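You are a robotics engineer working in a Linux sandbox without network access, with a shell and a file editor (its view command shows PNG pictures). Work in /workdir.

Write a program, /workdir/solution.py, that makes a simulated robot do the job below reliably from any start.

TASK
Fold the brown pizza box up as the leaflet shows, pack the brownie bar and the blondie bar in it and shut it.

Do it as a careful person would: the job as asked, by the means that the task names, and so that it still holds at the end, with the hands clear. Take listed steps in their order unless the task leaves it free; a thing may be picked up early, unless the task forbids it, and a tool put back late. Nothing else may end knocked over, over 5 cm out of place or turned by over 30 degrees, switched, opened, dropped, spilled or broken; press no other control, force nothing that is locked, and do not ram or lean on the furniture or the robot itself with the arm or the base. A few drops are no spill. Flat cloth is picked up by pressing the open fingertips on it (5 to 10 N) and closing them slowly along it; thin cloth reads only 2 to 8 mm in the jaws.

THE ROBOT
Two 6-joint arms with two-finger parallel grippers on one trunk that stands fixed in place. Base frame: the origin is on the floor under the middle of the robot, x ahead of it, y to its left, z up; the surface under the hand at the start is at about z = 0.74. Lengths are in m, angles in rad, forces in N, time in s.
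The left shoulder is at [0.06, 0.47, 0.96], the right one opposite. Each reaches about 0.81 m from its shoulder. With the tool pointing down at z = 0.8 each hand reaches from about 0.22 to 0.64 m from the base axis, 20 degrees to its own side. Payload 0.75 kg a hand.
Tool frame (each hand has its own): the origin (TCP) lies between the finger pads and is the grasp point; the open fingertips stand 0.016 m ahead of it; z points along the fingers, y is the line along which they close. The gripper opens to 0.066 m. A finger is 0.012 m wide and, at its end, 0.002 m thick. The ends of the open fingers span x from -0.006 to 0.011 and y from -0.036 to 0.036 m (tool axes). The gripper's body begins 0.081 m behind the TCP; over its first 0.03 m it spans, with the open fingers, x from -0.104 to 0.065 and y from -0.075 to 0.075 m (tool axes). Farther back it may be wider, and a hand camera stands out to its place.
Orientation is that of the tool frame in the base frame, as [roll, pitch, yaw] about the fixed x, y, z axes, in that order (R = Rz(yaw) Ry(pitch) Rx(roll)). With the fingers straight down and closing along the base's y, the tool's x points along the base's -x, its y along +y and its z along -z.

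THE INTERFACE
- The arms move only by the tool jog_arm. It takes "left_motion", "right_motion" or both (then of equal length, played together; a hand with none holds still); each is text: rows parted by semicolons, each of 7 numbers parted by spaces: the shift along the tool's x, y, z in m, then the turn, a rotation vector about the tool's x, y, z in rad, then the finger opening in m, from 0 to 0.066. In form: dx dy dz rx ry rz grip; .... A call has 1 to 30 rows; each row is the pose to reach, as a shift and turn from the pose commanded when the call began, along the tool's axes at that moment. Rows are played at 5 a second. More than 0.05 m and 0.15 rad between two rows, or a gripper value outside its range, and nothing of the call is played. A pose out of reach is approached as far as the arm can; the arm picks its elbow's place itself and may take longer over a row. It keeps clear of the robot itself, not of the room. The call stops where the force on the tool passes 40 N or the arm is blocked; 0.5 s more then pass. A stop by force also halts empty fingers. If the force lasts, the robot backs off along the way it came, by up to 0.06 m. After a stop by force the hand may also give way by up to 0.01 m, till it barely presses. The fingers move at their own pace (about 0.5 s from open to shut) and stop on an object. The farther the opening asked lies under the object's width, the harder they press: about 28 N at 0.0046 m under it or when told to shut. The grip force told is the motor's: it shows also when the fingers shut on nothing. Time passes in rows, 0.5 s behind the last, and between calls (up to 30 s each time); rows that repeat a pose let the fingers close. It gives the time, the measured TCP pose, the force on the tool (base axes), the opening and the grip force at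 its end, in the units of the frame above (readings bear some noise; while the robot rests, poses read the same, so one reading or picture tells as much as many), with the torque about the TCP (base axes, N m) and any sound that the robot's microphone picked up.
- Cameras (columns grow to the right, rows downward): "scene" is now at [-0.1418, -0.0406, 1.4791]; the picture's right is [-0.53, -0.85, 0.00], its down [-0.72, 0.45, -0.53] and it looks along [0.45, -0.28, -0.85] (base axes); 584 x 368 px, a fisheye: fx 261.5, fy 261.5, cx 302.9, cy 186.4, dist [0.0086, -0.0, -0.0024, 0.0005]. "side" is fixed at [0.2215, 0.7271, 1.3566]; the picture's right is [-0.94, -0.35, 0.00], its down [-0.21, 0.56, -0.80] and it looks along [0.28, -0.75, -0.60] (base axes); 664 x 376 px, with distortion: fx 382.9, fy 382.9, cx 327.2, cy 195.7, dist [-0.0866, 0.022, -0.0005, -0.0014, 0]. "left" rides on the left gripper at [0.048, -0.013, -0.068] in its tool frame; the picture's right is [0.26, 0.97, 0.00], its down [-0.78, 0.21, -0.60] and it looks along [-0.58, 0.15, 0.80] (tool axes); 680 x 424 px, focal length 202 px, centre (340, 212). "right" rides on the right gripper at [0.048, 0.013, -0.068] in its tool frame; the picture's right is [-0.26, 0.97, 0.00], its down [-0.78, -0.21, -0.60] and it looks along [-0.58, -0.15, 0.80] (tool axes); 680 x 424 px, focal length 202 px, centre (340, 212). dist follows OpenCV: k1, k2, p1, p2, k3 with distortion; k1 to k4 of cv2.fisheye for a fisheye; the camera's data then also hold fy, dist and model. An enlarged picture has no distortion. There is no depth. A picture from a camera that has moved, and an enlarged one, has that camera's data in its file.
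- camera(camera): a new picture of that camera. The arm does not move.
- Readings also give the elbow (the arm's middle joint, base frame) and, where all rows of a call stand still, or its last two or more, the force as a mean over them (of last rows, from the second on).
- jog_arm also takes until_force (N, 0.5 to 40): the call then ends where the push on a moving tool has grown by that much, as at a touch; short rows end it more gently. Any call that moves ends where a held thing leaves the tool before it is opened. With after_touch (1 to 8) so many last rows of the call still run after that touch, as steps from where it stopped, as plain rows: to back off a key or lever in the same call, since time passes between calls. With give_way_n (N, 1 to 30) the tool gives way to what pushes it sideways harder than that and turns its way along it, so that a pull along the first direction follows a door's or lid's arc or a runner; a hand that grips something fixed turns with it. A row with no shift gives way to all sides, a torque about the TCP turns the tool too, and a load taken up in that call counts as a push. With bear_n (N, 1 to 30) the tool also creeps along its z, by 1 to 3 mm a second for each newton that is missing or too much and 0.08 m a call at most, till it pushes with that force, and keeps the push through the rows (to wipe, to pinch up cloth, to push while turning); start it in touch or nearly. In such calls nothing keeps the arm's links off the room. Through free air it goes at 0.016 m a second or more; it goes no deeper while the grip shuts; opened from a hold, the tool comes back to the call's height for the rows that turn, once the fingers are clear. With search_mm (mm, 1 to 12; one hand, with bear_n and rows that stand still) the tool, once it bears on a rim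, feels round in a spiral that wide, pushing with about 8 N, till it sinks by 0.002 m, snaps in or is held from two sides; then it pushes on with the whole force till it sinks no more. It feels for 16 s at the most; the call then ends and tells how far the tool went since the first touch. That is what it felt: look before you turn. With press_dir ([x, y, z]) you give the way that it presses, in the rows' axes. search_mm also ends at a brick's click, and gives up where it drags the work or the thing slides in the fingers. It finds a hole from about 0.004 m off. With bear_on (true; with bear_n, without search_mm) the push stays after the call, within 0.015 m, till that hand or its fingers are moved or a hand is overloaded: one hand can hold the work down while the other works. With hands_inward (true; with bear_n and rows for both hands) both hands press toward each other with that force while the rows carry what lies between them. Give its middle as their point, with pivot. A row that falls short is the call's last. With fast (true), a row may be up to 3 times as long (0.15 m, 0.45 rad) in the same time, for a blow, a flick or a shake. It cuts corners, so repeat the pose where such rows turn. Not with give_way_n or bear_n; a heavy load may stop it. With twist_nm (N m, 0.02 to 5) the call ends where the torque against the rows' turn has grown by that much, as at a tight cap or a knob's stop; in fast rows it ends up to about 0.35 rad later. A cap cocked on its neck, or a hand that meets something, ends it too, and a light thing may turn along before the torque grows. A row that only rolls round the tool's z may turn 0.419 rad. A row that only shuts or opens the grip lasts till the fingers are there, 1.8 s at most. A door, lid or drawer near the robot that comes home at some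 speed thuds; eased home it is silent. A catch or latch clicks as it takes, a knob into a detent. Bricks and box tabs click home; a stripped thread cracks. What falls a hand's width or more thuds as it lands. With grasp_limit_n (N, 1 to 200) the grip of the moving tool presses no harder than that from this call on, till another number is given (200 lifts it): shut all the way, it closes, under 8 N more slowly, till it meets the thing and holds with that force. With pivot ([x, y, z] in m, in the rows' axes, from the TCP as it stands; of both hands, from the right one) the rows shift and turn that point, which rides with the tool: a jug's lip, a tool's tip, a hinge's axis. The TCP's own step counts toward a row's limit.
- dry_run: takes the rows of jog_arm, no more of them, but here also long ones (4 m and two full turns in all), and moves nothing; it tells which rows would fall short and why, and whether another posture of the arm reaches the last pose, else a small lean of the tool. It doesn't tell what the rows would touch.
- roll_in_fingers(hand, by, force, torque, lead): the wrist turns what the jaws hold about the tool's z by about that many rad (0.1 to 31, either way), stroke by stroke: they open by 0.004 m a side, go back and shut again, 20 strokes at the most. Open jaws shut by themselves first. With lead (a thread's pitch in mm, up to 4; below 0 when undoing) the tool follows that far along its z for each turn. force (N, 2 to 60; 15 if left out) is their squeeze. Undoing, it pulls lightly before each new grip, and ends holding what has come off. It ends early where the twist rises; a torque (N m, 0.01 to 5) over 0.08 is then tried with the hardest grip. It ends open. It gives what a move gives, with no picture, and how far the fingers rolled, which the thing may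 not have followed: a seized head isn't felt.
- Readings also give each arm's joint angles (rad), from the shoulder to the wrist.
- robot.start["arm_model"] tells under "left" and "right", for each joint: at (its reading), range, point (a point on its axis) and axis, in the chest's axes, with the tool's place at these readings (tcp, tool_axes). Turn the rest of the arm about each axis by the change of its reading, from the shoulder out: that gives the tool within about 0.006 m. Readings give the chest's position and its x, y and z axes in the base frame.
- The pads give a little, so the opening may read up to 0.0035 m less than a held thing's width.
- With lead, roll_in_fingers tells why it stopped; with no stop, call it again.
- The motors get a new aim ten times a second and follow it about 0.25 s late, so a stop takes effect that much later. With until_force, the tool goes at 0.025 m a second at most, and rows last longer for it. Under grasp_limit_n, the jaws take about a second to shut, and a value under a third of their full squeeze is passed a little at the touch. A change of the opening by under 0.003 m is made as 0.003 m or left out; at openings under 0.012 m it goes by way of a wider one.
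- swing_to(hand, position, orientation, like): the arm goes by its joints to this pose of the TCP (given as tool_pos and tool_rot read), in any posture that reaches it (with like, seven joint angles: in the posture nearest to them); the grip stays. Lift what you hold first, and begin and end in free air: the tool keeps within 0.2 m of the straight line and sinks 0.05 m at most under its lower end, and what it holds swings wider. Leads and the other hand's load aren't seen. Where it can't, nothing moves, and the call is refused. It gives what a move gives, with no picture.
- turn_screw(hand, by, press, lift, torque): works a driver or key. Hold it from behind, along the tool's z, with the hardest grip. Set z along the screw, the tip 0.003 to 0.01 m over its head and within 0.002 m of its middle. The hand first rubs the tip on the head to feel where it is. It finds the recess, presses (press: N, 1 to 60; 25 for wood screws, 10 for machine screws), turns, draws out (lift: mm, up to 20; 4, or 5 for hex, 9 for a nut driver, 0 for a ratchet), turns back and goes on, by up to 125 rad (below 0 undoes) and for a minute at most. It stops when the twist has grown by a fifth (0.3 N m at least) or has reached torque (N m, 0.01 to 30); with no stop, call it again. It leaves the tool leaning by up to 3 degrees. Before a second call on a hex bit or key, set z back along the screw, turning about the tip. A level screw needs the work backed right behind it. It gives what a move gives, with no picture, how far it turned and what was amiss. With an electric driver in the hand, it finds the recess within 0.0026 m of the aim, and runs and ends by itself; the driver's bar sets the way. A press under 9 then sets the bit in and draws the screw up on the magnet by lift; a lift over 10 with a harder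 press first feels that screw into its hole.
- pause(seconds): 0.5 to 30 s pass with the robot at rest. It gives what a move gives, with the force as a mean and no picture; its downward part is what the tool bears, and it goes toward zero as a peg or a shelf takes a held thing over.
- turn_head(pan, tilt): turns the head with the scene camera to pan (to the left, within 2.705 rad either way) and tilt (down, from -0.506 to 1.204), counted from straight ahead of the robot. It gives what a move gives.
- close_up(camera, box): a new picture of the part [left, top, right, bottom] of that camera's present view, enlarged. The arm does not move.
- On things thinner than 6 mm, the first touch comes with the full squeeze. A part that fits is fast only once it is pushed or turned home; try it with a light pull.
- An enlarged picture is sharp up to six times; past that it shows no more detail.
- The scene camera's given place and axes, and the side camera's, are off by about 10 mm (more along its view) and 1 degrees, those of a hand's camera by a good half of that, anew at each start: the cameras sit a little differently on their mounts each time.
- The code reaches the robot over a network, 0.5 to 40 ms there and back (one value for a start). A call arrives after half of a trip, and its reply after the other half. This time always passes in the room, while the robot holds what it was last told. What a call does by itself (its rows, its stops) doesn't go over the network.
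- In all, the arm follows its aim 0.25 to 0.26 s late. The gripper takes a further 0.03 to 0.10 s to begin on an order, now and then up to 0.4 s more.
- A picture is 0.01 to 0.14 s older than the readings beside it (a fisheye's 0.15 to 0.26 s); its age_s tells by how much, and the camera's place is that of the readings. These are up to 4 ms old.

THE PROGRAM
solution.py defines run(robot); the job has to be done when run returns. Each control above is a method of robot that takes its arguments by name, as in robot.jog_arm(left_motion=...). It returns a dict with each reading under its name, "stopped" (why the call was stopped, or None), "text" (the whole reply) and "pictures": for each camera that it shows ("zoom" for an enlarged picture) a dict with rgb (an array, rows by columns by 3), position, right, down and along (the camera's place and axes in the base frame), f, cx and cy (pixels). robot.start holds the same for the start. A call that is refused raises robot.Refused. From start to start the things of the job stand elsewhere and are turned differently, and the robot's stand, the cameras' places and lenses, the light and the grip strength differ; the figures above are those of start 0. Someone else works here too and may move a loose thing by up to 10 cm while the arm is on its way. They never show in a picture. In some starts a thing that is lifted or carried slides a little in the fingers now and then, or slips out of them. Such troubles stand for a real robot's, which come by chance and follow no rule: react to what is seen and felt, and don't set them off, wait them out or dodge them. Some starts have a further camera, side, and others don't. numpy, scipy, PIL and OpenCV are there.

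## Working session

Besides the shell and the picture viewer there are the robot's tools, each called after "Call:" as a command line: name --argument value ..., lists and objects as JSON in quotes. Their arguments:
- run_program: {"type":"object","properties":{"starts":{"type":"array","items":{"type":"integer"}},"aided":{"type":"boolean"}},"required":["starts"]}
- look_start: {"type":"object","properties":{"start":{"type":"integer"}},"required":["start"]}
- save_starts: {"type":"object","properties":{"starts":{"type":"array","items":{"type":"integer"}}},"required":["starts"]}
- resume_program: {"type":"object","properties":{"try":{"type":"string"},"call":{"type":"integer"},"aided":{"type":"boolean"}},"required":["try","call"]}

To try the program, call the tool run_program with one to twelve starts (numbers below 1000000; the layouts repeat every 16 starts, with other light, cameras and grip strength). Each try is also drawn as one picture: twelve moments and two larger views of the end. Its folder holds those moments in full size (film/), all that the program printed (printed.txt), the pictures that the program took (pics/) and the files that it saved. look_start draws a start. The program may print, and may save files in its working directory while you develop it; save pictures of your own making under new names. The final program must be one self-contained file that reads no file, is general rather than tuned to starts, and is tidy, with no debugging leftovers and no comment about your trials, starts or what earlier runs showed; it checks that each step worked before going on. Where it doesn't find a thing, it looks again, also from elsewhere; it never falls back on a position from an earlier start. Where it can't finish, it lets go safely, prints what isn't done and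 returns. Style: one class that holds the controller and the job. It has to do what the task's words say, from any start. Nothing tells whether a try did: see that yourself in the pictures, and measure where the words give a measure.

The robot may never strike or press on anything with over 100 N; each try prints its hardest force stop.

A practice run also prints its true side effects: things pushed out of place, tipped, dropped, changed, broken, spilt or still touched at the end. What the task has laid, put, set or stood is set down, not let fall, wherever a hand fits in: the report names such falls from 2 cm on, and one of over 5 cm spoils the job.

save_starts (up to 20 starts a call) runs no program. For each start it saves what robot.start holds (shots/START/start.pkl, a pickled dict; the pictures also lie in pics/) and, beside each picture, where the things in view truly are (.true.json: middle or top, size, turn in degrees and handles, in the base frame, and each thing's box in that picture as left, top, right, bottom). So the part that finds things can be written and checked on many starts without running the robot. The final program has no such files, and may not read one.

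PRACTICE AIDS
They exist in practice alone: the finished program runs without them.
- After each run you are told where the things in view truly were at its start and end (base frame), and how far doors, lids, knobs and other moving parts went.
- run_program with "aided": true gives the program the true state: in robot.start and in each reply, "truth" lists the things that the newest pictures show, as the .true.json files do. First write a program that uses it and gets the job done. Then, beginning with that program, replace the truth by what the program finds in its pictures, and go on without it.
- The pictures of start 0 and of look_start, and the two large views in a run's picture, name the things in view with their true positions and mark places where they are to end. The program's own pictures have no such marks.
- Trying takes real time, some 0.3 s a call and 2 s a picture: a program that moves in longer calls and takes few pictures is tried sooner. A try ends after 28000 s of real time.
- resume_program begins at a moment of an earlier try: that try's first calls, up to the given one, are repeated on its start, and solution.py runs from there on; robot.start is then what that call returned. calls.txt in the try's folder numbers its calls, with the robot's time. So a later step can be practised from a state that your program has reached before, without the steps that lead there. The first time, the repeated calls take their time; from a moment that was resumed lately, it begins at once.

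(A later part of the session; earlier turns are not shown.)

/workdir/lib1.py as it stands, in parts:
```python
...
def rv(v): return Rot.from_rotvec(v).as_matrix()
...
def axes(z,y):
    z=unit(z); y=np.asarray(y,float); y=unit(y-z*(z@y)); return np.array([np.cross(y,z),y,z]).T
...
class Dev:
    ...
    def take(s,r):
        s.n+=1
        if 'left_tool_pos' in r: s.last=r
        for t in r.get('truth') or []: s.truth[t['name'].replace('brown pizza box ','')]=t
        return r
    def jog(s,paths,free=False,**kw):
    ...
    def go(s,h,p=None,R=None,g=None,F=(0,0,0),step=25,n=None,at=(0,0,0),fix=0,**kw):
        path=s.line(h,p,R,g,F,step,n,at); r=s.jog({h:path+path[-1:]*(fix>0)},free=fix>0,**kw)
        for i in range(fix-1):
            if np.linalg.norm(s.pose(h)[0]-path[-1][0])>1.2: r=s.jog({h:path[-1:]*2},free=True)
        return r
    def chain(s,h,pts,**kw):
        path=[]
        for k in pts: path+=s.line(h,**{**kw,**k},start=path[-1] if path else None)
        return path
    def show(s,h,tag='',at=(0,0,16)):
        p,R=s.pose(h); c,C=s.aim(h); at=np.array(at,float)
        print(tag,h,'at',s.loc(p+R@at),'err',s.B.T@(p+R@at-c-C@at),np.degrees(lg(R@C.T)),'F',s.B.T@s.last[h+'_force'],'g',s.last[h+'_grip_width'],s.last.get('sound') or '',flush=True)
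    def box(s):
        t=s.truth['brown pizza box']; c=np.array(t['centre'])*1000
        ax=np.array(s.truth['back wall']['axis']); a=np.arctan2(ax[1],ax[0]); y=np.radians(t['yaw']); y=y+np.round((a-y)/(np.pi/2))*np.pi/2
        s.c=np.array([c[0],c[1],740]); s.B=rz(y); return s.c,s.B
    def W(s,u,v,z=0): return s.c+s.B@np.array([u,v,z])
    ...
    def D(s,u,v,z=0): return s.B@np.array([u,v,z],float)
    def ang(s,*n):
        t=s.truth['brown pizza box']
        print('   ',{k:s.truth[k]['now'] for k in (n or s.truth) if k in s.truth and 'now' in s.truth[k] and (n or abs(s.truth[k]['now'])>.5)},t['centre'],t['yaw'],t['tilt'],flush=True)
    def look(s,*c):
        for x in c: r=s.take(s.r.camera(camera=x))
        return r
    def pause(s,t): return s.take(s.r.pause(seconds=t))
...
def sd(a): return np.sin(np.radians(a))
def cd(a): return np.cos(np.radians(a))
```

Call:
run_program --starts '[8]' --aided true

```text
start 8: the program ran to its end; ended at 126 s after 51 calls; force stops 0; side effects: bake box back is still touched; bake box left side is still touched; picture: runs/010_start8/film.png
truly, at the start (base frame, m): brown pizza box middle [0.431, 0.024, 0.741], turned 6.0 degrees; brownie bar middle [0.35, -0.322, 0.75], turned 3.0 degrees; brown pizza box inside top [0.431, 0.025, 0.742], turned 6.0 degrees; blondie bar middle [0.568, -0.339, 0.75], turned 27.0 degrees; brown pizza box left side middle [0.314, 0.012, 0.741], turned to 0.0 degrees (shut 90.0, open 0.0); brown pizza box left back ear middle [0.303, 0.132, 0.741], turned to 0.0 degrees (shut 90.0, open 0.0); brown pizza box inner wall middle [0.448, -0.153, 0.741], turned to -0.0 degrees (shut 90.0, open 0.0); brown pizza box left front ear middle [0.327, -0.109, 0.741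], turned to -0.0 degrees (shut 90.0, open 0.0); brown pizza box back wall middle [0.419, 0.144, 0.741], turned to -0.0 degrees (shut 90.0, open 0.0); brown pizza box wall top middle [0.445, -0.125, 0.741], turned to -0.0 degrees (shut 90.0, open 0.0); brown pizza box front wall middle [0.443, -0.096, 0.741], turned to -0.0 degrees (shut 90.0, open 0.0); brown pizza box left lid wing middle [0.3, 0.254, 0.741], turned to 0.0 degrees (shut 90.0, open 0.0); brown pizza box right front ear middle [0.559, -0.086, 0.741], turned to -0.0 degrees (shut 90.0, open 0.0); brown pizza box lid middle [0.408, 0.26, 0.741], turned to 0.0 degrees (shut 90.0, open 0.0); brown pizza box right side middle [0.548, 0.035, 0.741], turned to 0.0 degrees (shut 90.0, open 0.0); brown pizza box right back ear middle [0.536, 0.154, 0.741], turned to 0.0 degrees (shut 90.0, open 0.0)
truly, at the end (base frame, m): brown pizza box middle [0.442, 0.023, 0.741], turned 10.0 degrees; brownie bar middle [0.35, -0.322, 0.75], turned 3.0 degrees; brown pizza box inside top [0.442, 0.024, 0.742], turned 10.0 degrees; blondie bar middle [0.568, -0.339, 0.75], turned 27.0 degrees; brown pizza box back wall middle [0.421, 0.142, 0.741], turned to 0.1 degrees (shut 90.0, open 0.0); brown pizza box left side middle [0.326, 0.003, 0.741], turned to -0.0 degrees (shut 90.0, open 0.0); brown pizza box left front ear middle [0.348, -0.117, 0.741], turned to -0.0 degrees (shut 90.0, open 0.0); brown pizza box right back ear middle [0.536, 0.161, 0.741], turned to 0.8 degrees (shut 90.0, open 0.0); brown pizza box front wall middle [0.463, -0.096, 0.741], turned to -0.0 degrees (shut 90.0, open 0.0); brown pizza box left back ear middle [0.306, 0.121, 0.741], turned to 0.6 degrees (shut 90.0, open 0.0); brown pizza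 box right side middle [0.557, 0.043, 0.741], turned to 0.1 degrees (shut 90.0, open 0.0); brown pizza box lid middle [0.401, 0.257, 0.741], turned to -0.0 degrees (shut 90.0, open 0.0); brown pizza box wall top middle [0.467, -0.124, 0.741], turned to -0.0 degrees (shut 90.0, open 0.0); brown pizza box right lid wing middle [0.507, 0.279, 0.741], turned to 0.0 degrees (shut 90.0, open 0.0); brown pizza box inner wall middle [0.472, -0.152, 0.741], turned to -0.0 degrees (shut 90.0, open 0.0); brown pizza box left lid wing middle [0.294, 0.242, 0.741], turned to 0.0 degrees (shut 90.0, open 0.0)
truly, parts that move: brown pizza box left side turns from 90 (shut) to 0 (open) degrees: 0 at the start, 0 to 1.1 on the way, -0 at the end; brown pizza box left back ear turns from 90 (shut) to 0 (open) degrees: 0 at the start, 0 to 0.7 on the way, 0.6 at the end; brown pizza box inner wall turns from 90 (shut) to 0 (open) degrees: -0 at the start, -0 to -0 on the way, -0 at the end; brown pizza box left front ear turns from 90 (shut) to 0 (open) degrees: -0 at the start, -0 to -0 on the way, -0 at the end; brown pizza box back wall turns from 90 (shut) to 0 (open) degrees: -0 at the start, -0 to 0.1 on the way, 0.1 at the end; brown pizza box wall top turns from 90 (shut) to 0 (open) degrees: -0 at the start, -0 to -0 on the way, -0 at the end; brown pizza box front wall turns from 90 (shut) to 0 (open) degrees: -0 at the start, -0 to -0 on the way, -0 at the end; brown pizza box left lid wing turns from 90 (shut) to 0 (open) degrees: 0 at the start, 0 to 0 on the way, 0 at the end
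  -39.5   11.9] err [ 0. -0.  0.] [0. 0. 0.] F [1.5 0.  0.5] g 0.066 
35 right at [-153.5  -41.7    0.2] err [-0.5 -1.7  1.2] [-0.4 -0.  -0.2] F [-2.9 -3.7  5.9] g 0.066 
-140 right at [-144.3  -35.7    0.2] err [-4.3  4.3  1.2] [0.2 0.1 0.3] F [-4.6 -3.6  3.7] g 0.066 
    {} [0.431, 0.023, 0.741] 6.0 0
-130 right at [-141.3  -31.7    0.1] err [-11.3   8.3   1.1] [0.1 0.3 0.9] F [-7.5 -4.2  4.1] g 0.066 
    {} [0.433, 0.023, 0.741] 6.0 0
-120 right at [-133.   -31.3    0.2] err [-13.    8.7   1.2] [0.1 0.4 1.2] F [-7.8 -4.5  5.1] g 0.066 
    {} [0.44, 0.023, 0.741] 9.0 0
-120 right at [-118.6  -43.5   11.9] err [ 3.4 -3.5 -0.1] [-0.3 -0.2 -0.5] F [-4.3 -3.4  1.8] g 0.066 
    {'left side': 1.1, 'left back ear': 0.7, 'right back ear': 0.8} [0.442, 0.023, 0.741] 10.0 0
50 right at [-113.7  -43.1   27.1] err [ 1.8 -3.1  0.3] [-0.5 -0.2 -0.3] F [ 0.1  0.4 -2.7] g 0.066 
    {'left side': 1.1, 'left back ear': 0.6, 'right back ear': 0.8} [0.442, 0.023, 0.741] 10.0 0
    {'left side': 1.1, 'left back ear': 0.6, 'right back ear': 0.8} [0.442, 0.023, 0.741] 10.0 0
    {'left side': 1.0, 'left back ear': 0.6, 'right back ear': 0.8} [0.442, 0.023, 0.741] 10.0 0
90 right at [-92.2 -43.1  33.3] err [ 0.8 -3.1 -1.7] [-0.5 -0.3 -0.4] F [-4.3 -5.2  0.9] g 0.066 
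    {'left side': 1.0, 'left back ear': 0.6, 'right back ear': 0.8} [0.442, 0.023, 0.741] 10.0 0
    {'left side': 1.0, 'left back ear': 0.6, 'right back ear': 0.8} [0.442, 0.023, 0.741] 10.0 0
    {'left side': 1.0, 'left back ear': 0.6, 'right back ear': 0.8} [0.442, 0.023, 0.741] 10.0 0
120 right at [-73.1 -44.1  29.1] err [ 2.4 -4.1 -1.2] [-0.8 -0.2 -0.4] F [-4.9 -4.   0.9] g 0.066 
    {'left side': 1.0, 'left back ear': 0.6, 'right back ear': 0.8} [0.442, 0.023, 0.741] 10.0 0
    {'left side': 1.0, 'left back ear': 0.6, 'right back ear': 0.8} [0.442, 0.023, 0.741] 10.0 0
    {'left side': 0.7, 'left back ear': 0.6, 'right back ear': 0.8} [0.442, 0.023, 0.741] 10.0 0
150 right at [-61.4 -44.6  17.3] err [ 1.3 -4.6 -0.2] [-0.6 -0.  -0.1] F [-4.3 -4.5  1.9] g 0.066 
    {'left side': 0.6, 'left back ear': 0.6, 'right back ear': 0.8} [0.442, 0.023, 0.741] 10.0 0
    {'left side': 0.6, 'left back ear': 0.6, 'right back ear': 0.8} [0.442, 0.023, 0.741] 10.0 0
    {'left side': 0.6, 'left back ear': 0.6, 'right back ear': 0.8} [0.442, 0.023, 0.741] 10.0 0
    {'left back ear': 0.6, 'right back ear': 0.8} [0.442, 0.023, 0.741] 10.0 0
    {'left back ear': 0.6, 'right back ear': 0.8} [0.442, 0.023, 0.741] 10.0 0
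```

```bash
cd /workdir; cat > solution.py <<'E'
import sys; sys.path.insert(0,'/workdir')
from lib1 import *
def run(robot):
    d=Dev(robot); d.box()
    d.take(robot.turn_head(pan=0,tilt=.9))
    Rl=axes(d.D(0.2,-.5,-.87),d.D(1,0,0)); T=(1.5,0,16)
    d.go('left',d.W(60,-10,40),Rl,at=T,fix=2,g=0)
    d.go('left',d.W(60,-10,6),Rl,at=T,step=8)
    d.go('left',d.W(60,-10,6),Rl,at=T,F=(0,0,-15),n=3); d.show('left'); d.look('left'); d.ang(); d.box()
    at=(1.5,34,16); t=12; v=-15
    R=rv(d.D(1,0,0)*np.radians(25))@axes(d.D(sd(t),0,-cd(t)),-d.D(cd(t),0,sd(t)))
    d.go('right',d.W(-150,v,60),R,at=at); d.go('right',d.W(-150,v,12),R,at=at,fix=2); d.show('right',t,at)
    d.go('right',d.W(-150,v,1),R,at=at,step=5); d.show('right',t,at)
    for u,z in((-135,1),(-128,1),(-128,6),(-128,12),(-122,18)):
        d.go('right',d.W(u,v,z),R,at=at,step=3); d.show('right',u,at); d.look('right'); d.ang()
    for A in(50,90,120,150):
        d.jog({'right':d.chain('right',[dict(p=d.W(-93-35*cd(a),v,35*sd(a))) for a in range(30,A+1,10)],at=at)}); d.show('right',A,at); d.look('right','left'); d.ang('left side')
        d.jog({'right':d.chain('right',[dict(p=d.W(-93-35*cd(a),v,35*sd(a))) for a in range(A,9,-10)],at=at)}); d.look('right'); d.ang('left side')
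        d.pause(5); d.look('right'); d.ang('left side')
    d.pause(30); d.look('right'); d.ang('left side')
    d.pause(30); d.look('right'); d.ang()
    d.look('scene')
E
python3 mock.py 8
```

```text
[] time 119.1
```

Call:
run_program --starts '[8]' --aided true

```text
start 8: the program ran to its end; ended at 124 s after 53 calls; force stops 0; side effects: bake box is still touched; bake box left side is still touched; picture: runs/011_start8/film.png
truly, at the start (base frame, m): brown pizza box middle [0.431, 0.024, 0.741], turned 6.0 degrees; brownie bar middle [0.35, -0.322, 0.75], turned 3.0 degrees; brown pizza box inside top [0.431, 0.025, 0.742], turned 6.0 degrees; blondie bar middle [0.568, -0.339, 0.75], turned 27.0 degrees; brown pizza box left side middle [0.314, 0.012, 0.741], turned to 0.0 degrees (shut 90.0, open 0.0); brown pizza box left back ear middle [0.303, 0.132, 0.741], turned to 0.0 degrees (shut 90.0, open 0.0); brown pizza box inner wall middle [0.448, -0.153, 0.741], turned to -0.0 degrees (shut 90.0, open 0.0); brown pizza box left front ear middle [0.327, -0.109, 0.741], turned to -0.0 degrees (shut 90.0, open 0.0); brown pizza box back wall middle [0.419, 0.144, 0.741], turned to -0.0 degrees (shut 90.0, open 0.0); brown pizza box wall top middle [0.445, -0.125, 0.741], turned to -0.0 degrees (shut 90.0, open 0.0); brown pizza box front wall middle [0.443, -0.096, 0.741], turned to -0.0 degrees (shut 90.0, open 0.0); brown pizza box left lid wing middle [0.3, 0.254, 0.741], turned to 0.0 degrees (shut 90.0, open 0.0); brown pizza box right front ear middle [0.559, -0.086, 0.741], turned to -0.0 degrees (shut 90.0, open 0.0); brown pizza box lid middle [0.408, 0.26, 0.741], turned to 0.0 degrees (shut 90.0, open 0.0);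 brown pizza box right side middle [0.548, 0.035, 0.741], turned to 0.0 degrees (shut 90.0, open 0.0); brown pizza box right back ear middle [0.536, 0.154, 0.741], turned to 0.0 degrees (shut 90.0, open 0.0)
truly, at the end (base frame, m): brown pizza box middle [0.432, 0.024, 0.741], turned 5.0 degrees; brownie bar middle [0.35, -0.322, 0.75], turned 3.0 degrees; brown pizza box inside top [0.432, 0.026, 0.742], turned 5.0 degrees; blondie bar middle [0.568, -0.339, 0.75], turned 27.0 degrees; brown pizza box left side middle [0.315, 0.014, 0.741], turned to -0.0 degrees (shut 90.0, open 0.0); brown pizza box right side middle [0.549, 0.034, 0.741], turned to 0.1 degrees (shut 90.0, open 0.0); brown pizza box left front ear middle [0.326, -0.107, 0.741], turned to 0.0 degrees (shut 90.0, open 0.0); brown pizza box front wall middle [0.442, -0.096, 0.741], turned to 0.0 degrees (shut 90.0, open 0.0); brown pizza box right front ear middle [0.559, -0.087, 0.741], turned to 0.0 degrees (shut 90.0, open 0.0); brown pizza box back wall middle [0.422, 0.145, 0.741], turned to 0.0 degrees (shut 90.0, open 0.0); brown pizza box right back ear middle [0.538, 0.154, 0.741], turned to 0.1 degrees (shut 90.0, open 0.0); brown pizza box left back ear middle [0.305, 0.134, 0.741], turned to 0.0 degrees (shut 90.0, open 0.0); brown pizza box wall top middle [0.445, -0.124, 0.741], turned to -0.0 degrees (shut 90.0, open 0.0); brown pizza box inner wall middle [0.447, -0.152, 0.741], turned to -0.0 degrees (shut 90.0, open 0.0); brown pizza box lid middle [0.412, 0.261, 0.741], turned to -0.0 degrees (shut 90.0, open 0.0); brown pizza box right lid wing middle [0.519, 0.274, 0.741], turned to 0.0 degrees (shut 90.0, open 0.0)
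truly, parts that move: brown pizza box left side turns from 90 (shut) to 0 (open) degrees: 0 at the start, 0 to 7.4 on the way, -0 at the end; brown pizza box left back ear turns from 90 (shut) to 0 (open) degrees: 0 at the start, 0 to 0 on the way, 0 at the end; brown pizza box inner wall turns from 90 (shut) to 0 (open) degrees: -0 at the start, -0 to -0 on the way, -0 at the end; brown pizza box left front ear turns from 90 (shut) to 0 (open) degrees: -0 at the start, -0 to -0 on the way, 0 at the end; brown pizza box back wall turns from 90 (shut) to 0 (open) degrees: -0 at the start, -0 to 0.1 on the way, 0 at the end; brown pizza box wall top turns from 90 (shut) to 0 (open) degrees: -0 at the start, -0 to -0 on the way, -0 at the end; brown pizza box front wall turns from 90 (shut) to 0 (open) degrees: -0 at the start, -0 to -0 on the way, 0 at the end; brown pizza box left lid wing turns from 90 (shut) to 0 (open) degrees: 0 at the start, 0 to 0 on the way, 0 at the end
 left at [ 57.3 -16.    8.5] err [-2.7 -4.7  1.8] [-0.7 -0.1  0.1] F [ 3.3 -2.  17.4] g 0.0 
    {} [0.431, 0.023, 0.741] 6.0 0
12 right at [-150.8  -17.    10.6] err [-0.  0. -0.] [0. 0. 0.] F [ 0.9 -1.3  0.5] g 0.066 
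12 right at [-148.1  -13.     3. ] err [1.9 2.  2. ] [ 0.6 -0.3 -0.7] F [0.4 0.9 1.9] g 0.066 
-135 right at [-143.7   -8.6    2.7] err [-8.7  6.4  1.7] [-0.1  0.5  0.4] F [-10.6  -6.    8.3] g 0.066 
    {} [0.432, 0.023, 0.741] 5.0 0
-128 right at [-143.1   -6.7    2.9] err [-15.1   8.3   1.9] [-0.1  0.8  1.2] F [-9.9 -4.9  6.8] g 0.066 
    {} [0.432, 0.024, 0.741] 5.0 0
-128 right at [-143.    -6.7    3.8] err [-15.    8.3  -2.2] [-0.3  0.8  0.6] F [-6.7  2.8 -3.4] g 0.066 
    {'left side': 1.0} [0.432, 0.024, 0.741] 5.0 0
-128 right at [-142.4   -6.7    9.5] err [-14.4   8.3  -2.5] [-0.1  0.8  1. ] F [-2.9  2.7 -4.5] g 0.066 
    {'left side': 7.4} [0.432, 0.024, 0.741] 5.0 0
-122 right at [-117.5  -15.1   20.1] err [ 4.5 -0.1  2.1] [ 0.6  0.1 -1.1] F [ 0.   0.  -2.7] g 0.066 
    {} [0.432, 0.024, 0.741] 5.0 0
50 right at [-111.5  -14.8   29.7] err [4.  0.2 2.9] [ 0.5 -0.  -0.8] F [-0.4  0.3 -3.2] g 0.066 
    {'left side': 0.0} [0.432, 0.024, 0.741] 5.0 0
    {'left side': 0.0} [0.432, 0.024, 0.741] 5.0 0
    {'left side': 0.0} [0.432, 0.024, 0.741] 5.0 0
90 right at [-89.3 -15.3  35.8] err [ 3.7 -0.3  0.8] [ 0.4 -0.  -0.6] F [-4.  -3.   0.7] g 0.066 
    {'left side': 0.0} [0.432, 0.024, 0.741] 5.0 0
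    {'left side': 0.0} [0.432, 0.024, 0.741] 5.0 0
    {'left side': 0.0} [0.432, 0.024, 0.741] 5.0 0
120 right at [-72.6 -14.9  31.4] err [2.9 0.1 1.1] [ 0.5  0.2 -0.7] F [-4.4 -3.5  1.3] g 0.066 
    {'left side': 0.0} [0.432, 0.024, 0.741] 5.0 0
    {'left side': 0.0} [0.432, 0.024, 0.741] 5.0 0
    {'left side': 0.0} [0.432, 0.024, 0.741] 5.0 0
150 right at [-59.4 -15.4  18.8] err [ 3.2 -0.4  1.3] [ 0.4  0.3 -0.8] F [-4.8 -3.8  1.5] g 0.066 
    {'left side': 0.0} [0.432, 0.024, 0.741] 5.0 0
    {'left side': 0.0} [0.432, 0.024, 0.741] 5.0 0
    {'left side': 0.0} [0.432, 0.024, 0.741] 5.0 0
    {'left side': -0.0} [0.432, 0.024, 0.741] 5.0 0
    {} [0.432, 0.024, 0.741] 5.0 0
```

```bash
cd /workdir && ls && cat lib1.py
```

```text
__pycache__
fing.py
flat0.py
geo.py
kin0.py
lib0.py
lib1.py
mock.py
mont.py
pics
runs
shots
solution.py
start0
t1.py
t2.py
tile.py
tmp
import numpy as np, pickle, time
from scipy.spatial.transform import Rotation as Rot
np.set_printoptions(precision=1,suppress=True,linewidth=200)
def rv(v): return Rot.from_rotvec(v).as_matrix()
def lg(R): return Rot.from_matrix(R).as_rotvec()
def unit(v): v=np.asarray(v,float); return v/np.linalg.norm(v)
def rx(a): c,s=np.cos(a),np.sin(a); return np.array([[1,0,0],[0,c,-s],[0,s,c]])
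def ry(a): c,s=np.cos(a),np.sin(a); return np.array([[c,0,s],[0,1,0],[-s,0,c]])
def rz(a): c,s=np.cos(a),np.sin(a); return np.array([[c,-s,0],[s,c,0],[0,0,1]])
DOWN=np.diag([-1.,1,-1]); FL=np.array([[0,0,1],[0,1,0],[-1,0,0.]]); IDX=[0,1,3,4,5,6]
SG={'left':1,'right':-1}
LO=np.array([-3.05,-1.81,.035,-3.05,-1.83,-3.05]); HI=np.array([3.05,1.22,3.1,3.05,2.2,3.05])
CEN=np.array([0,17,11,0,2,0])*1e-3; HW=np.array([6,14,8,5,5,6])*1e-3; KP=np.array([150,265,227,100,100,50.])
def fk(q,sg,jac=False):
    R=rz(-sg*q[0]); p=np.array([60,470.*sg,960]); A=[np.array([0,0,-sg]),R[:,1]];P=[p,p]
    R=R@ry(q[1]); p=p+R@[60,0,300]; A+=[R[:,1]];P+=[p]
    R=R@ry(q[2]-np.pi/2); p=p+R[:,0]*300; A+=[-sg*R[:,0]];P+=[p]*3
    R=R@rx(-sg*q[3]); A+=[R[:,1]]
    R=R@ry(q[4]); A+=[-sg*R[:,0]]
    R=R@rx(-sg*q[5]); p=p+R[:,0]*199.7
    if jac: A=np.array(A); return np.vstack([np.cross(A,p-np.array(P)).T/1000,A.T])
    return p,R@FL
def ik(p,R,sg,near):
    w=p-R[:,2]*199.7-[60,470*sg,960]; r=np.hypot(w[0],w[1]); d=np.hypot(r,w[2]); a=np.hypot(60,300); e=np.arctan2(60,300)
    if d>a+300-2: raise ValueError(f'reach {d:.0f}')
    q1=-sg*np.arctan2(w[1],w[0]); q2=np.arctan2(r,w[2])-np.arccos((a*a+d*d-9e4)/(2*a*d))-e
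    q3=np.pi-np.arccos((a*a+9e4-d*d)/(600*a))+e
    M=(rz(-sg*q1)@ry(q2+q3-np.pi/2)).T@R@FL.T; best=None
    for s in(1,-1):
        q5=s*np.arccos(np.clip(M[0,0],-1,1)); q4=np.arctan2(s*M[1,0],-s*M[2,0]); q6=np.arctan2(s*M[0,1],s*M[0,2])
        q=np.array([q1,q2,q3,-sg*q4,q5,-sg*q6])
        if best is None or abs(q-near).sum()<abs(best-near).sum(): best=q
    return best
def axes(z,y):
    z=unit(z); y=np.asarray(y,float); y=unit(y-z*(z@y)); return np.array([np.cross(y,z),y,z]).T
def proj(c,P):
    d=P/1000-c['position']; x=d@c['right']; y=d@c['down']; z=d@c['along']
    a,b=x/z,y/z
    if c.get('model')=='fisheye':
        r=np.hypot(a,b); th=np.arctan(r); k=c['dist']; td=th*(1+k[0]*th**2+k[1]*th**4+k[2]*th**6+k[3]*th**8); a,b=a*td/r,b*td/r
    elif 'dist' in c:
        k1,k2,p1,p2,k3=c['dist']; r2=a*a+b*b; s=1+k1*r2+k2*r2**2+k3*r2**3
        a,b=a*s+2*p1*a*b+p2*(r2+2*a*a), b*s+p1*(r2+2*b*b)+2*p2*a*b
    return c['f']*a+c['cx'],c.get('fy',c['f'])*b+c['cy']
HS=('left','right')
class Dev:
    def __init__(s,robot,state=None):
        s.r=robot; s.last=robot.start; s.truth={}; s.log=[]; s.n=0
        s.dq={'left':np.radians([-.8,-.1,-.1,.7,1.6,-3.4]),'right':np.radians([.8,.3,.1,-2.1,-.8,.2])}
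        s.qc={h:s.qread(h) for h in HS}; s.qd={h:s.qread(h) for h in HS}; s.dir={h:np.zeros(6) for h in HS}; s.F={h:np.zeros(3) for h in HS}
        s.g={h:s.last[h+'_grip_width']*1000 for h in HS}
        s.take(robot.start); s.n=0
        if state: s.__dict__.update(pickle.load(open(state,'rb')))
    def save(s,name):
        print('CHECKPOINT',name,'call',s.n); pickle.dump({k:v for k,v in s.__dict__.items() if k not in('r','log','last')},open(name+'.pkl','wb'))
    def qread(s,h):
        return ik(np.array(s.last[h+'_tool_pos'])*1000,Rot.from_euler('xyz',s.last[h+'_tool_rot']).as_matrix(),SG[h],np.array(s.last[h+'_joint angles'])[IDX])
    def pose(s,h): return fk(s.qread(h)+s.dq[h],SG[h])
    def aim(s,h): return fk(s.qd[h]+s.dq[h],SG[h])
    def take(s,r):
        s.n+=1
        if 'left_tool_pos' in r: s.last=r
        for t in r.get('truth') or []: s.truth[t['name'].replace('brown pizza box ','')]=t
        return r
    def jog(s,paths,free=False,**kw):
        a={}; n=max(len(p) for p in paths.values()); Q={}
        for h,path in paths.items():
            sg=SG[h]; path=path+[path[-1]]*(n-len(path)); qs=[]; qd=s.qd[h]
            for p,R,g,F in path:
                q=ik(p,R,sg,qd+s.dq[h])-s.dq[h]
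                if (q<LO).any() or (q>HI).any(): raise ValueError(f'limit {q}')
                s.dir[h]=np.clip(s.dir[h]+(q-qd)/.002,-1,1); qd=q
                qs.append((q-CEN+HW*s.dir[h]+fk(q,sg,True)[:3].T@F/KP,g))
            Q[h]=qs; s.qd[h]=qd; s.g[h]=g; s.F[h]=F
        for i in range(0,n,30):
            for h in paths:
                p0,R0=fk(s.qc[h],SG[h]); rows=[]
                for q,g in Q[h][i:i+30]:
                    p,R=fk(q,SG[h]); rows.append(' '.join(f'{x:.6f}' for x in(*(R0.T@(p-p0)/1000),*lg(R0.T@R),g/1000)))
                a[h+'_motion']='; '.join(rows); s.qc[h]=q
            r=s.take(s.r.jog_arm(**a,**kw))
            if r['stopped']:
                print('STOP',r['stopped'])
                for h in paths: s.qd[h]=s.qread(h); s.qc[h]=s.qread(h)-CEN
                break
        for h in paths:
            s.log.append((h,s.qread(h),s.qc[h].copy(),s.F[h],s.dir[h].copy(),s.last[h+'_force'],s.last[h+'_torque']))
            if free:
                q=s.qread(h); s.qc[h]=s.qc[h]+(q-s.qd[h]); s.qd[h]=q
        return r
    def line(s,h,p=None,R=None,g=None,F=(0,0,0),step=25,n=None,at=(0,0,0),start=None):
        p0,R0,g0,F0=start or (*s.aim(h),s.g[h],s.F[h]); at=np.array(at,float); p0=p0+R0@at
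        p=p0 if p is None else np.array(p,float); R=R0 if R is None else R; g=g0 if g is None else g; F=np.array(F,float)
        w=lg(R0.T@R); n=n or max(1,int(np.ceil(max(np.linalg.norm(p-p0)/step,np.linalg.norm(w)/.09))))
        return [(p0+(p-p0)*t-R0@rv(w*t)@at,R0@rv(w*t),g,F0+(F-F0)*t) for t in np.arange(1,n+1)/n]
    def go(s,h,p=None,R=None,g=None,F=(0,0,0),step=25,n=None,at=(0,0,0),fix=0,**kw):
        path=s.line(h,p,R,g,F,step,n,at); r=s.jog({h:path+path[-1:]*(fix>0)},free=fix>0,**kw)
        for i in range(fix-1):
            if np.linalg.norm(s.pose(h)[0]-path[-1][0])>1.2: r=s.jog({h:path[-1:]*2},free=True)
        return r
    def chain(s,h,pts,**kw):
        path=[]
        for k in pts: path+=s.line(h,**{**kw,**k},start=path[-1] if path else None)
        return path
    def show(s,h,tag='',at=(0,0,16)):
        p,R=s.pose(h); c,C=s.aim(h); at=np.array(at,float)
        print(tag,h,'at',s.loc(p+R@at),'err',s.B.T@(p+R@at-c-C@at),np.degrees(lg(R@C.T)),'F',s.B.T@s.last[h+'_force'],'g',s.last[h+'_grip_width'],s.last.get('sound') or '',flush=True)
    def box(s):
        t=s.truth['brown pizza box']; c=np.array(t['centre'])*1000
        ax=np.array(s.truth['back wall']['axis']); a=np.arctan2(ax[1],ax[0]); y=np.radians(t['yaw']); y=y+np.round((a-y)/(np.pi/2))*np.pi/2
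        s.c=np.array([c[0],c[1],740]); s.B=rz(y); return s.c,s.B
    def W(s,u,v,z=0): return s.c+s.B@np.array([u,v,z])
    def loc(s,p): return (p-s.c)@s.B
    def D(s,u,v,z=0): return s.B@np.array([u,v,z],float)
    def ang(s,*n):
        t=s.truth['brown pizza box']
        print('   ',{k:s.truth[k]['now'] for k in (n or s.truth) if k in s.truth and 'now' in s.truth[k] and (n or abs(s.truth[k]['now'])>.5)},t['centre'],t['yaw'],t['tilt'],flush=True)
    def look(s,*c):
        for x in c: r=s.take(s.r.camera(camera=x))
        return r
    def pause(s,t): return s.take(s.r.pause(seconds=t))
    def zoom(s,cam,P,w=100):
        c=s.r.start['pictures'][cam] if cam=='side' and cam in s.r.start.get('pictures',{}) else s.look(cam)['pictures'][cam]
        x,y=proj(c,np.array(P)); H,Wd=c['rgb'].shape[:2]; h=w*H/Wd
        x=np.clip(x,w,Wd-w); y=np.clip(y,h,H-h)
        return s.take(s.r.close_up(camera=cam,box=[int(x-w),int(y-h),int(x+w),int(y+h)]))
def sd(a): return np.sin(np.radians(a))
def cd(a): return np.cos(np.radians(a))
```

```bash
cd /workdir && cat solution.py && cat mock.py && cat runs/011_start8/printed.txt | tail -40
```

```text
import sys; sys.path.insert(0,'/workdir')
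from lib1 import *
def run(robot):
    d=Dev(robot); d.box()
    d.take(robot.turn_head(pan=0,tilt=.9))
    Rl=axes(d.D(0.2,-.5,-.87),d.D(1,0,0)); T=(1.5,0,16)
    d.go('left',d.W(60,-10,40),Rl,at=T,fix=2,g=0)
    d.go('left',d.W(60,-10,6),Rl,at=T,step=8)
    d.go('left',d.W(60,-10,6),Rl,at=T,F=(0,0,-15),n=3); d.show('left'); d.look('left'); d.ang(); d.box()
    at=(1.5,34,16); t=12; v=-15
    R=rv(d.D(1,0,0)*np.radians(25))@axes(d.D(sd(t),0,-cd(t)),-d.D(cd(t),0,sd(t)))
    d.go('right',d.W(-150,v,60),R,at=at); d.go('right',d.W(-150,v,12),R,at=at,fix=2); d.show('right',t,at)
    d.go('right',d.W(-150,v,1),R,at=at,step=5); d.show('right',t,at)
    for u,z in((-135,1),(-128,1),(-128,6),(-128,12),(-122,18)):
        d.go('right',d.W(u,v,z),R,at=at,step=3); d.show('right',u,at); d.look('right'); d.ang()
    for A in(50,90,120,150):
        d.jog({'right':d.chain('right',[dict(p=d.W(-93-35*cd(a),v,35*sd(a))) for a in range(30,A+1,10)],at=at)}); d.show('right',A,at); d.look('right','left'); d.ang('left side')
        d.jog({'right':d.chain('right',[dict(p=d.W(-93-35*cd(a),v,35*sd(a))) for a in range(A,9,-10)],at=at)}); d.look('right'); d.ang('left side')
        d.pause(5); d.look('right'); d.ang('left side')
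    d.pause(30); d.look('right'); d.ang('left side')
    d.pause(30); d.look('right'); d.ang()
    d.look('scene')
import sys,pickle,runpy,json,glob
from lib1 import *
class Mock:
    class Refused(Exception): pass
    def __init__(s,n):
        s.start=pickle.load(open(f'/workdir/shots/{n}/start.pkl','rb'))
        s.start['truth']=[t for f in glob.glob(f'/workdir/shots/{n}/pics/*.true.json') for t in json.load(open(f))['things']]
        s.st=dict(s.start); s.t=0
    def jog_arm(s,**k):
        st=dict(s.st)
        for h in HS:
            if h+'_motion' not in k: continue
            p=np.array(st[h+'_tool_pos']);R=Rot.from_euler('xyz',st[h+'_tool_rot']).as_matrix(); q=np.array(st[h+'_joint angles'])[IDX]; pr=np.zeros(7)
            rows=k[h+'_motion'].split(';')
            for row in rows:
                x=np.array(row.split(),float)
                assert np.linalg.norm(x[:3]-pr[:3])<.05 and np.linalg.norm(lg(rv(pr[3:6]).T@rv(x[3:6])))<.15,'row too long'
                pr=x; P,Q=p+R@x[:3],R@rv(x[3:6]); q2=ik(P*1000,Q,SG[h],q)
                if abs(q2-q).max()>.35: print('FAST JOINT',h,q2-q)
                q=q2
            st[h+'_tool_pos']=P; st[h+'_tool_rot']=Rot.from_matrix(Q).as_euler('xyz'); st[h+'_joint angles']=np.insert(q,2,0); st[h+'_grip_width']=x[6]
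        s.t+=len(rows)*.2+.5; s.st=st; return st
    def __getattr__(s,n):
        def f(**k):
            s.t+=k.get('seconds',0); return s.st
        return f
if __name__=='__main__':
    import io,contextlib,os
    m=Mock(int(sys.argv[1])); f=io.StringIO(); os.chdir('/workdir/tmp')
    try:
        with contextlib.redirect_stdout(f): runpy.run_path('/workdir/solution.py')['run'](m)
    finally: print([l for l in f.getvalue().split('\n') if 'FAST' in l or 'WARN' in l][:8],'time',m.t)
 left at [ 57.3 -16.    8.5] err [-2.7 -4.7  1.8] [-0.7 -0.1  0.1] F [ 3.3 -2.  17.4] g 0.0 
    {} [0.431, 0.023, 0.741] 6.0 0
12 right at [-150.8  -17.    10.6] err [-0.  0. -0.] [0. 0. 0.] F [ 0.9 -1.3  0.5] g 0.066 
12 right at [-148.1  -13.     3. ] err [1.9 2.  2. ] [ 0.6 -0.3 -0.7] F [0.4 0.9 1.9] g 0.066 
-135 right at [-143.7   -8.6    2.7] err [-8.7  6.4  1.7] [-0.1  0.5  0.4] F [-10.6  -6.    8.3] g 0.066 
    {} [0.432, 0.023, 0.741] 5.0 0
-128 right at [-143.1   -6.7    2.9] err [-15.1   8.3   1.9] [-0.1  0.8  1.2] F [-9.9 -4.9  6.8] g 0.066 
    {} [0.432, 0.024, 0.741] 5.0 0
-128 right at [-143.    -6.7    3.8] err [-15.    8.3  -2.2] [-0.3  0.8  0.6] F [-6.7  2.8 -3.4] g 0.066 
    {'left side': 1.0} [0.432, 0.024, 0.741] 5.0 0
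-128 right at [-142.4   -6.7    9.5] err [-14.4   8.3  -2.5] [-0.1  0.8  1. ] F [-2.9  2.7 -4.5] g 0.066 
    {'left side': 7.4} [0.432, 0.024, 0.741] 5.0 0
-122 right at [-117.5  -15.1   20.1] err [ 4.5 -0.1  2.1] [ 0.6  0.1 -1.1] F [ 0.   0.  -2.7] g 0.066 
    {} [0.432, 0.024, 0.741] 5.0 0
50 right at [-111.5  -14.8   29.7] err [4.  0.2 2.9] [ 0.5 -0.  -0.8] F [-0.4  0.3 -3.2] g 0.066 
    {'left side': 0.0} [0.432, 0.024, 0.741] 5.0 0
    {'left side': 0.0} [0.432, 0.024, 0.741] 5.0 0
    {'left side': 0.0} [0.432, 0.024, 0.741] 5.0 0
90 right at [-89.3 -15.3  35.8] err [ 3.7 -0.3  0.8] [ 0.4 -0.  -0.6] F [-4.  -3.   0.7] g 0.066 
    {'left side': 0.0} [0.432, 0.024, 0.741] 5.0 0
    {'left side': 0.0} [0.432, 0.024, 0.741] 5.0 0
    {'left side': 0.0} [0.432, 0.024, 0.741] 5.0 0
120 right at [-72.6 -14.9  31.4] err [2.9 0.1 1.1] [ 0.5  0.2 -0.7] F [-4.4 -3.5  1.3] g 0.066 
    {'left side': 0.0} [0.432, 0.024, 0.741] 5.0 0
    {'left side': 0.0} [0.432, 0.024, 0.741] 5.0 0
    {'left side': 0.0} [0.432, 0.024, 0.741] 5.0 0
150 right at [-59.4 -15.4  18.8] err [ 3.2 -0.4  1.3] [ 0.4  0.3 -0.8] F [-4.8 -3.8  1.5] g 0.066 
    {'left side': 0.0} [0.432, 0.024, 0.741] 5.0 0
    {'left side': 0.0} [0.432, 0.024, 0.741] 5.0 0
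    {'left side': 0.0} [0.432, 0.024, 0.741] 5.0 0
    {'left side': -0.0} [0.432, 0.024, 0.741] 5.0 0
    {} [0.432, 0.024, 0.741] 5.0 0
```

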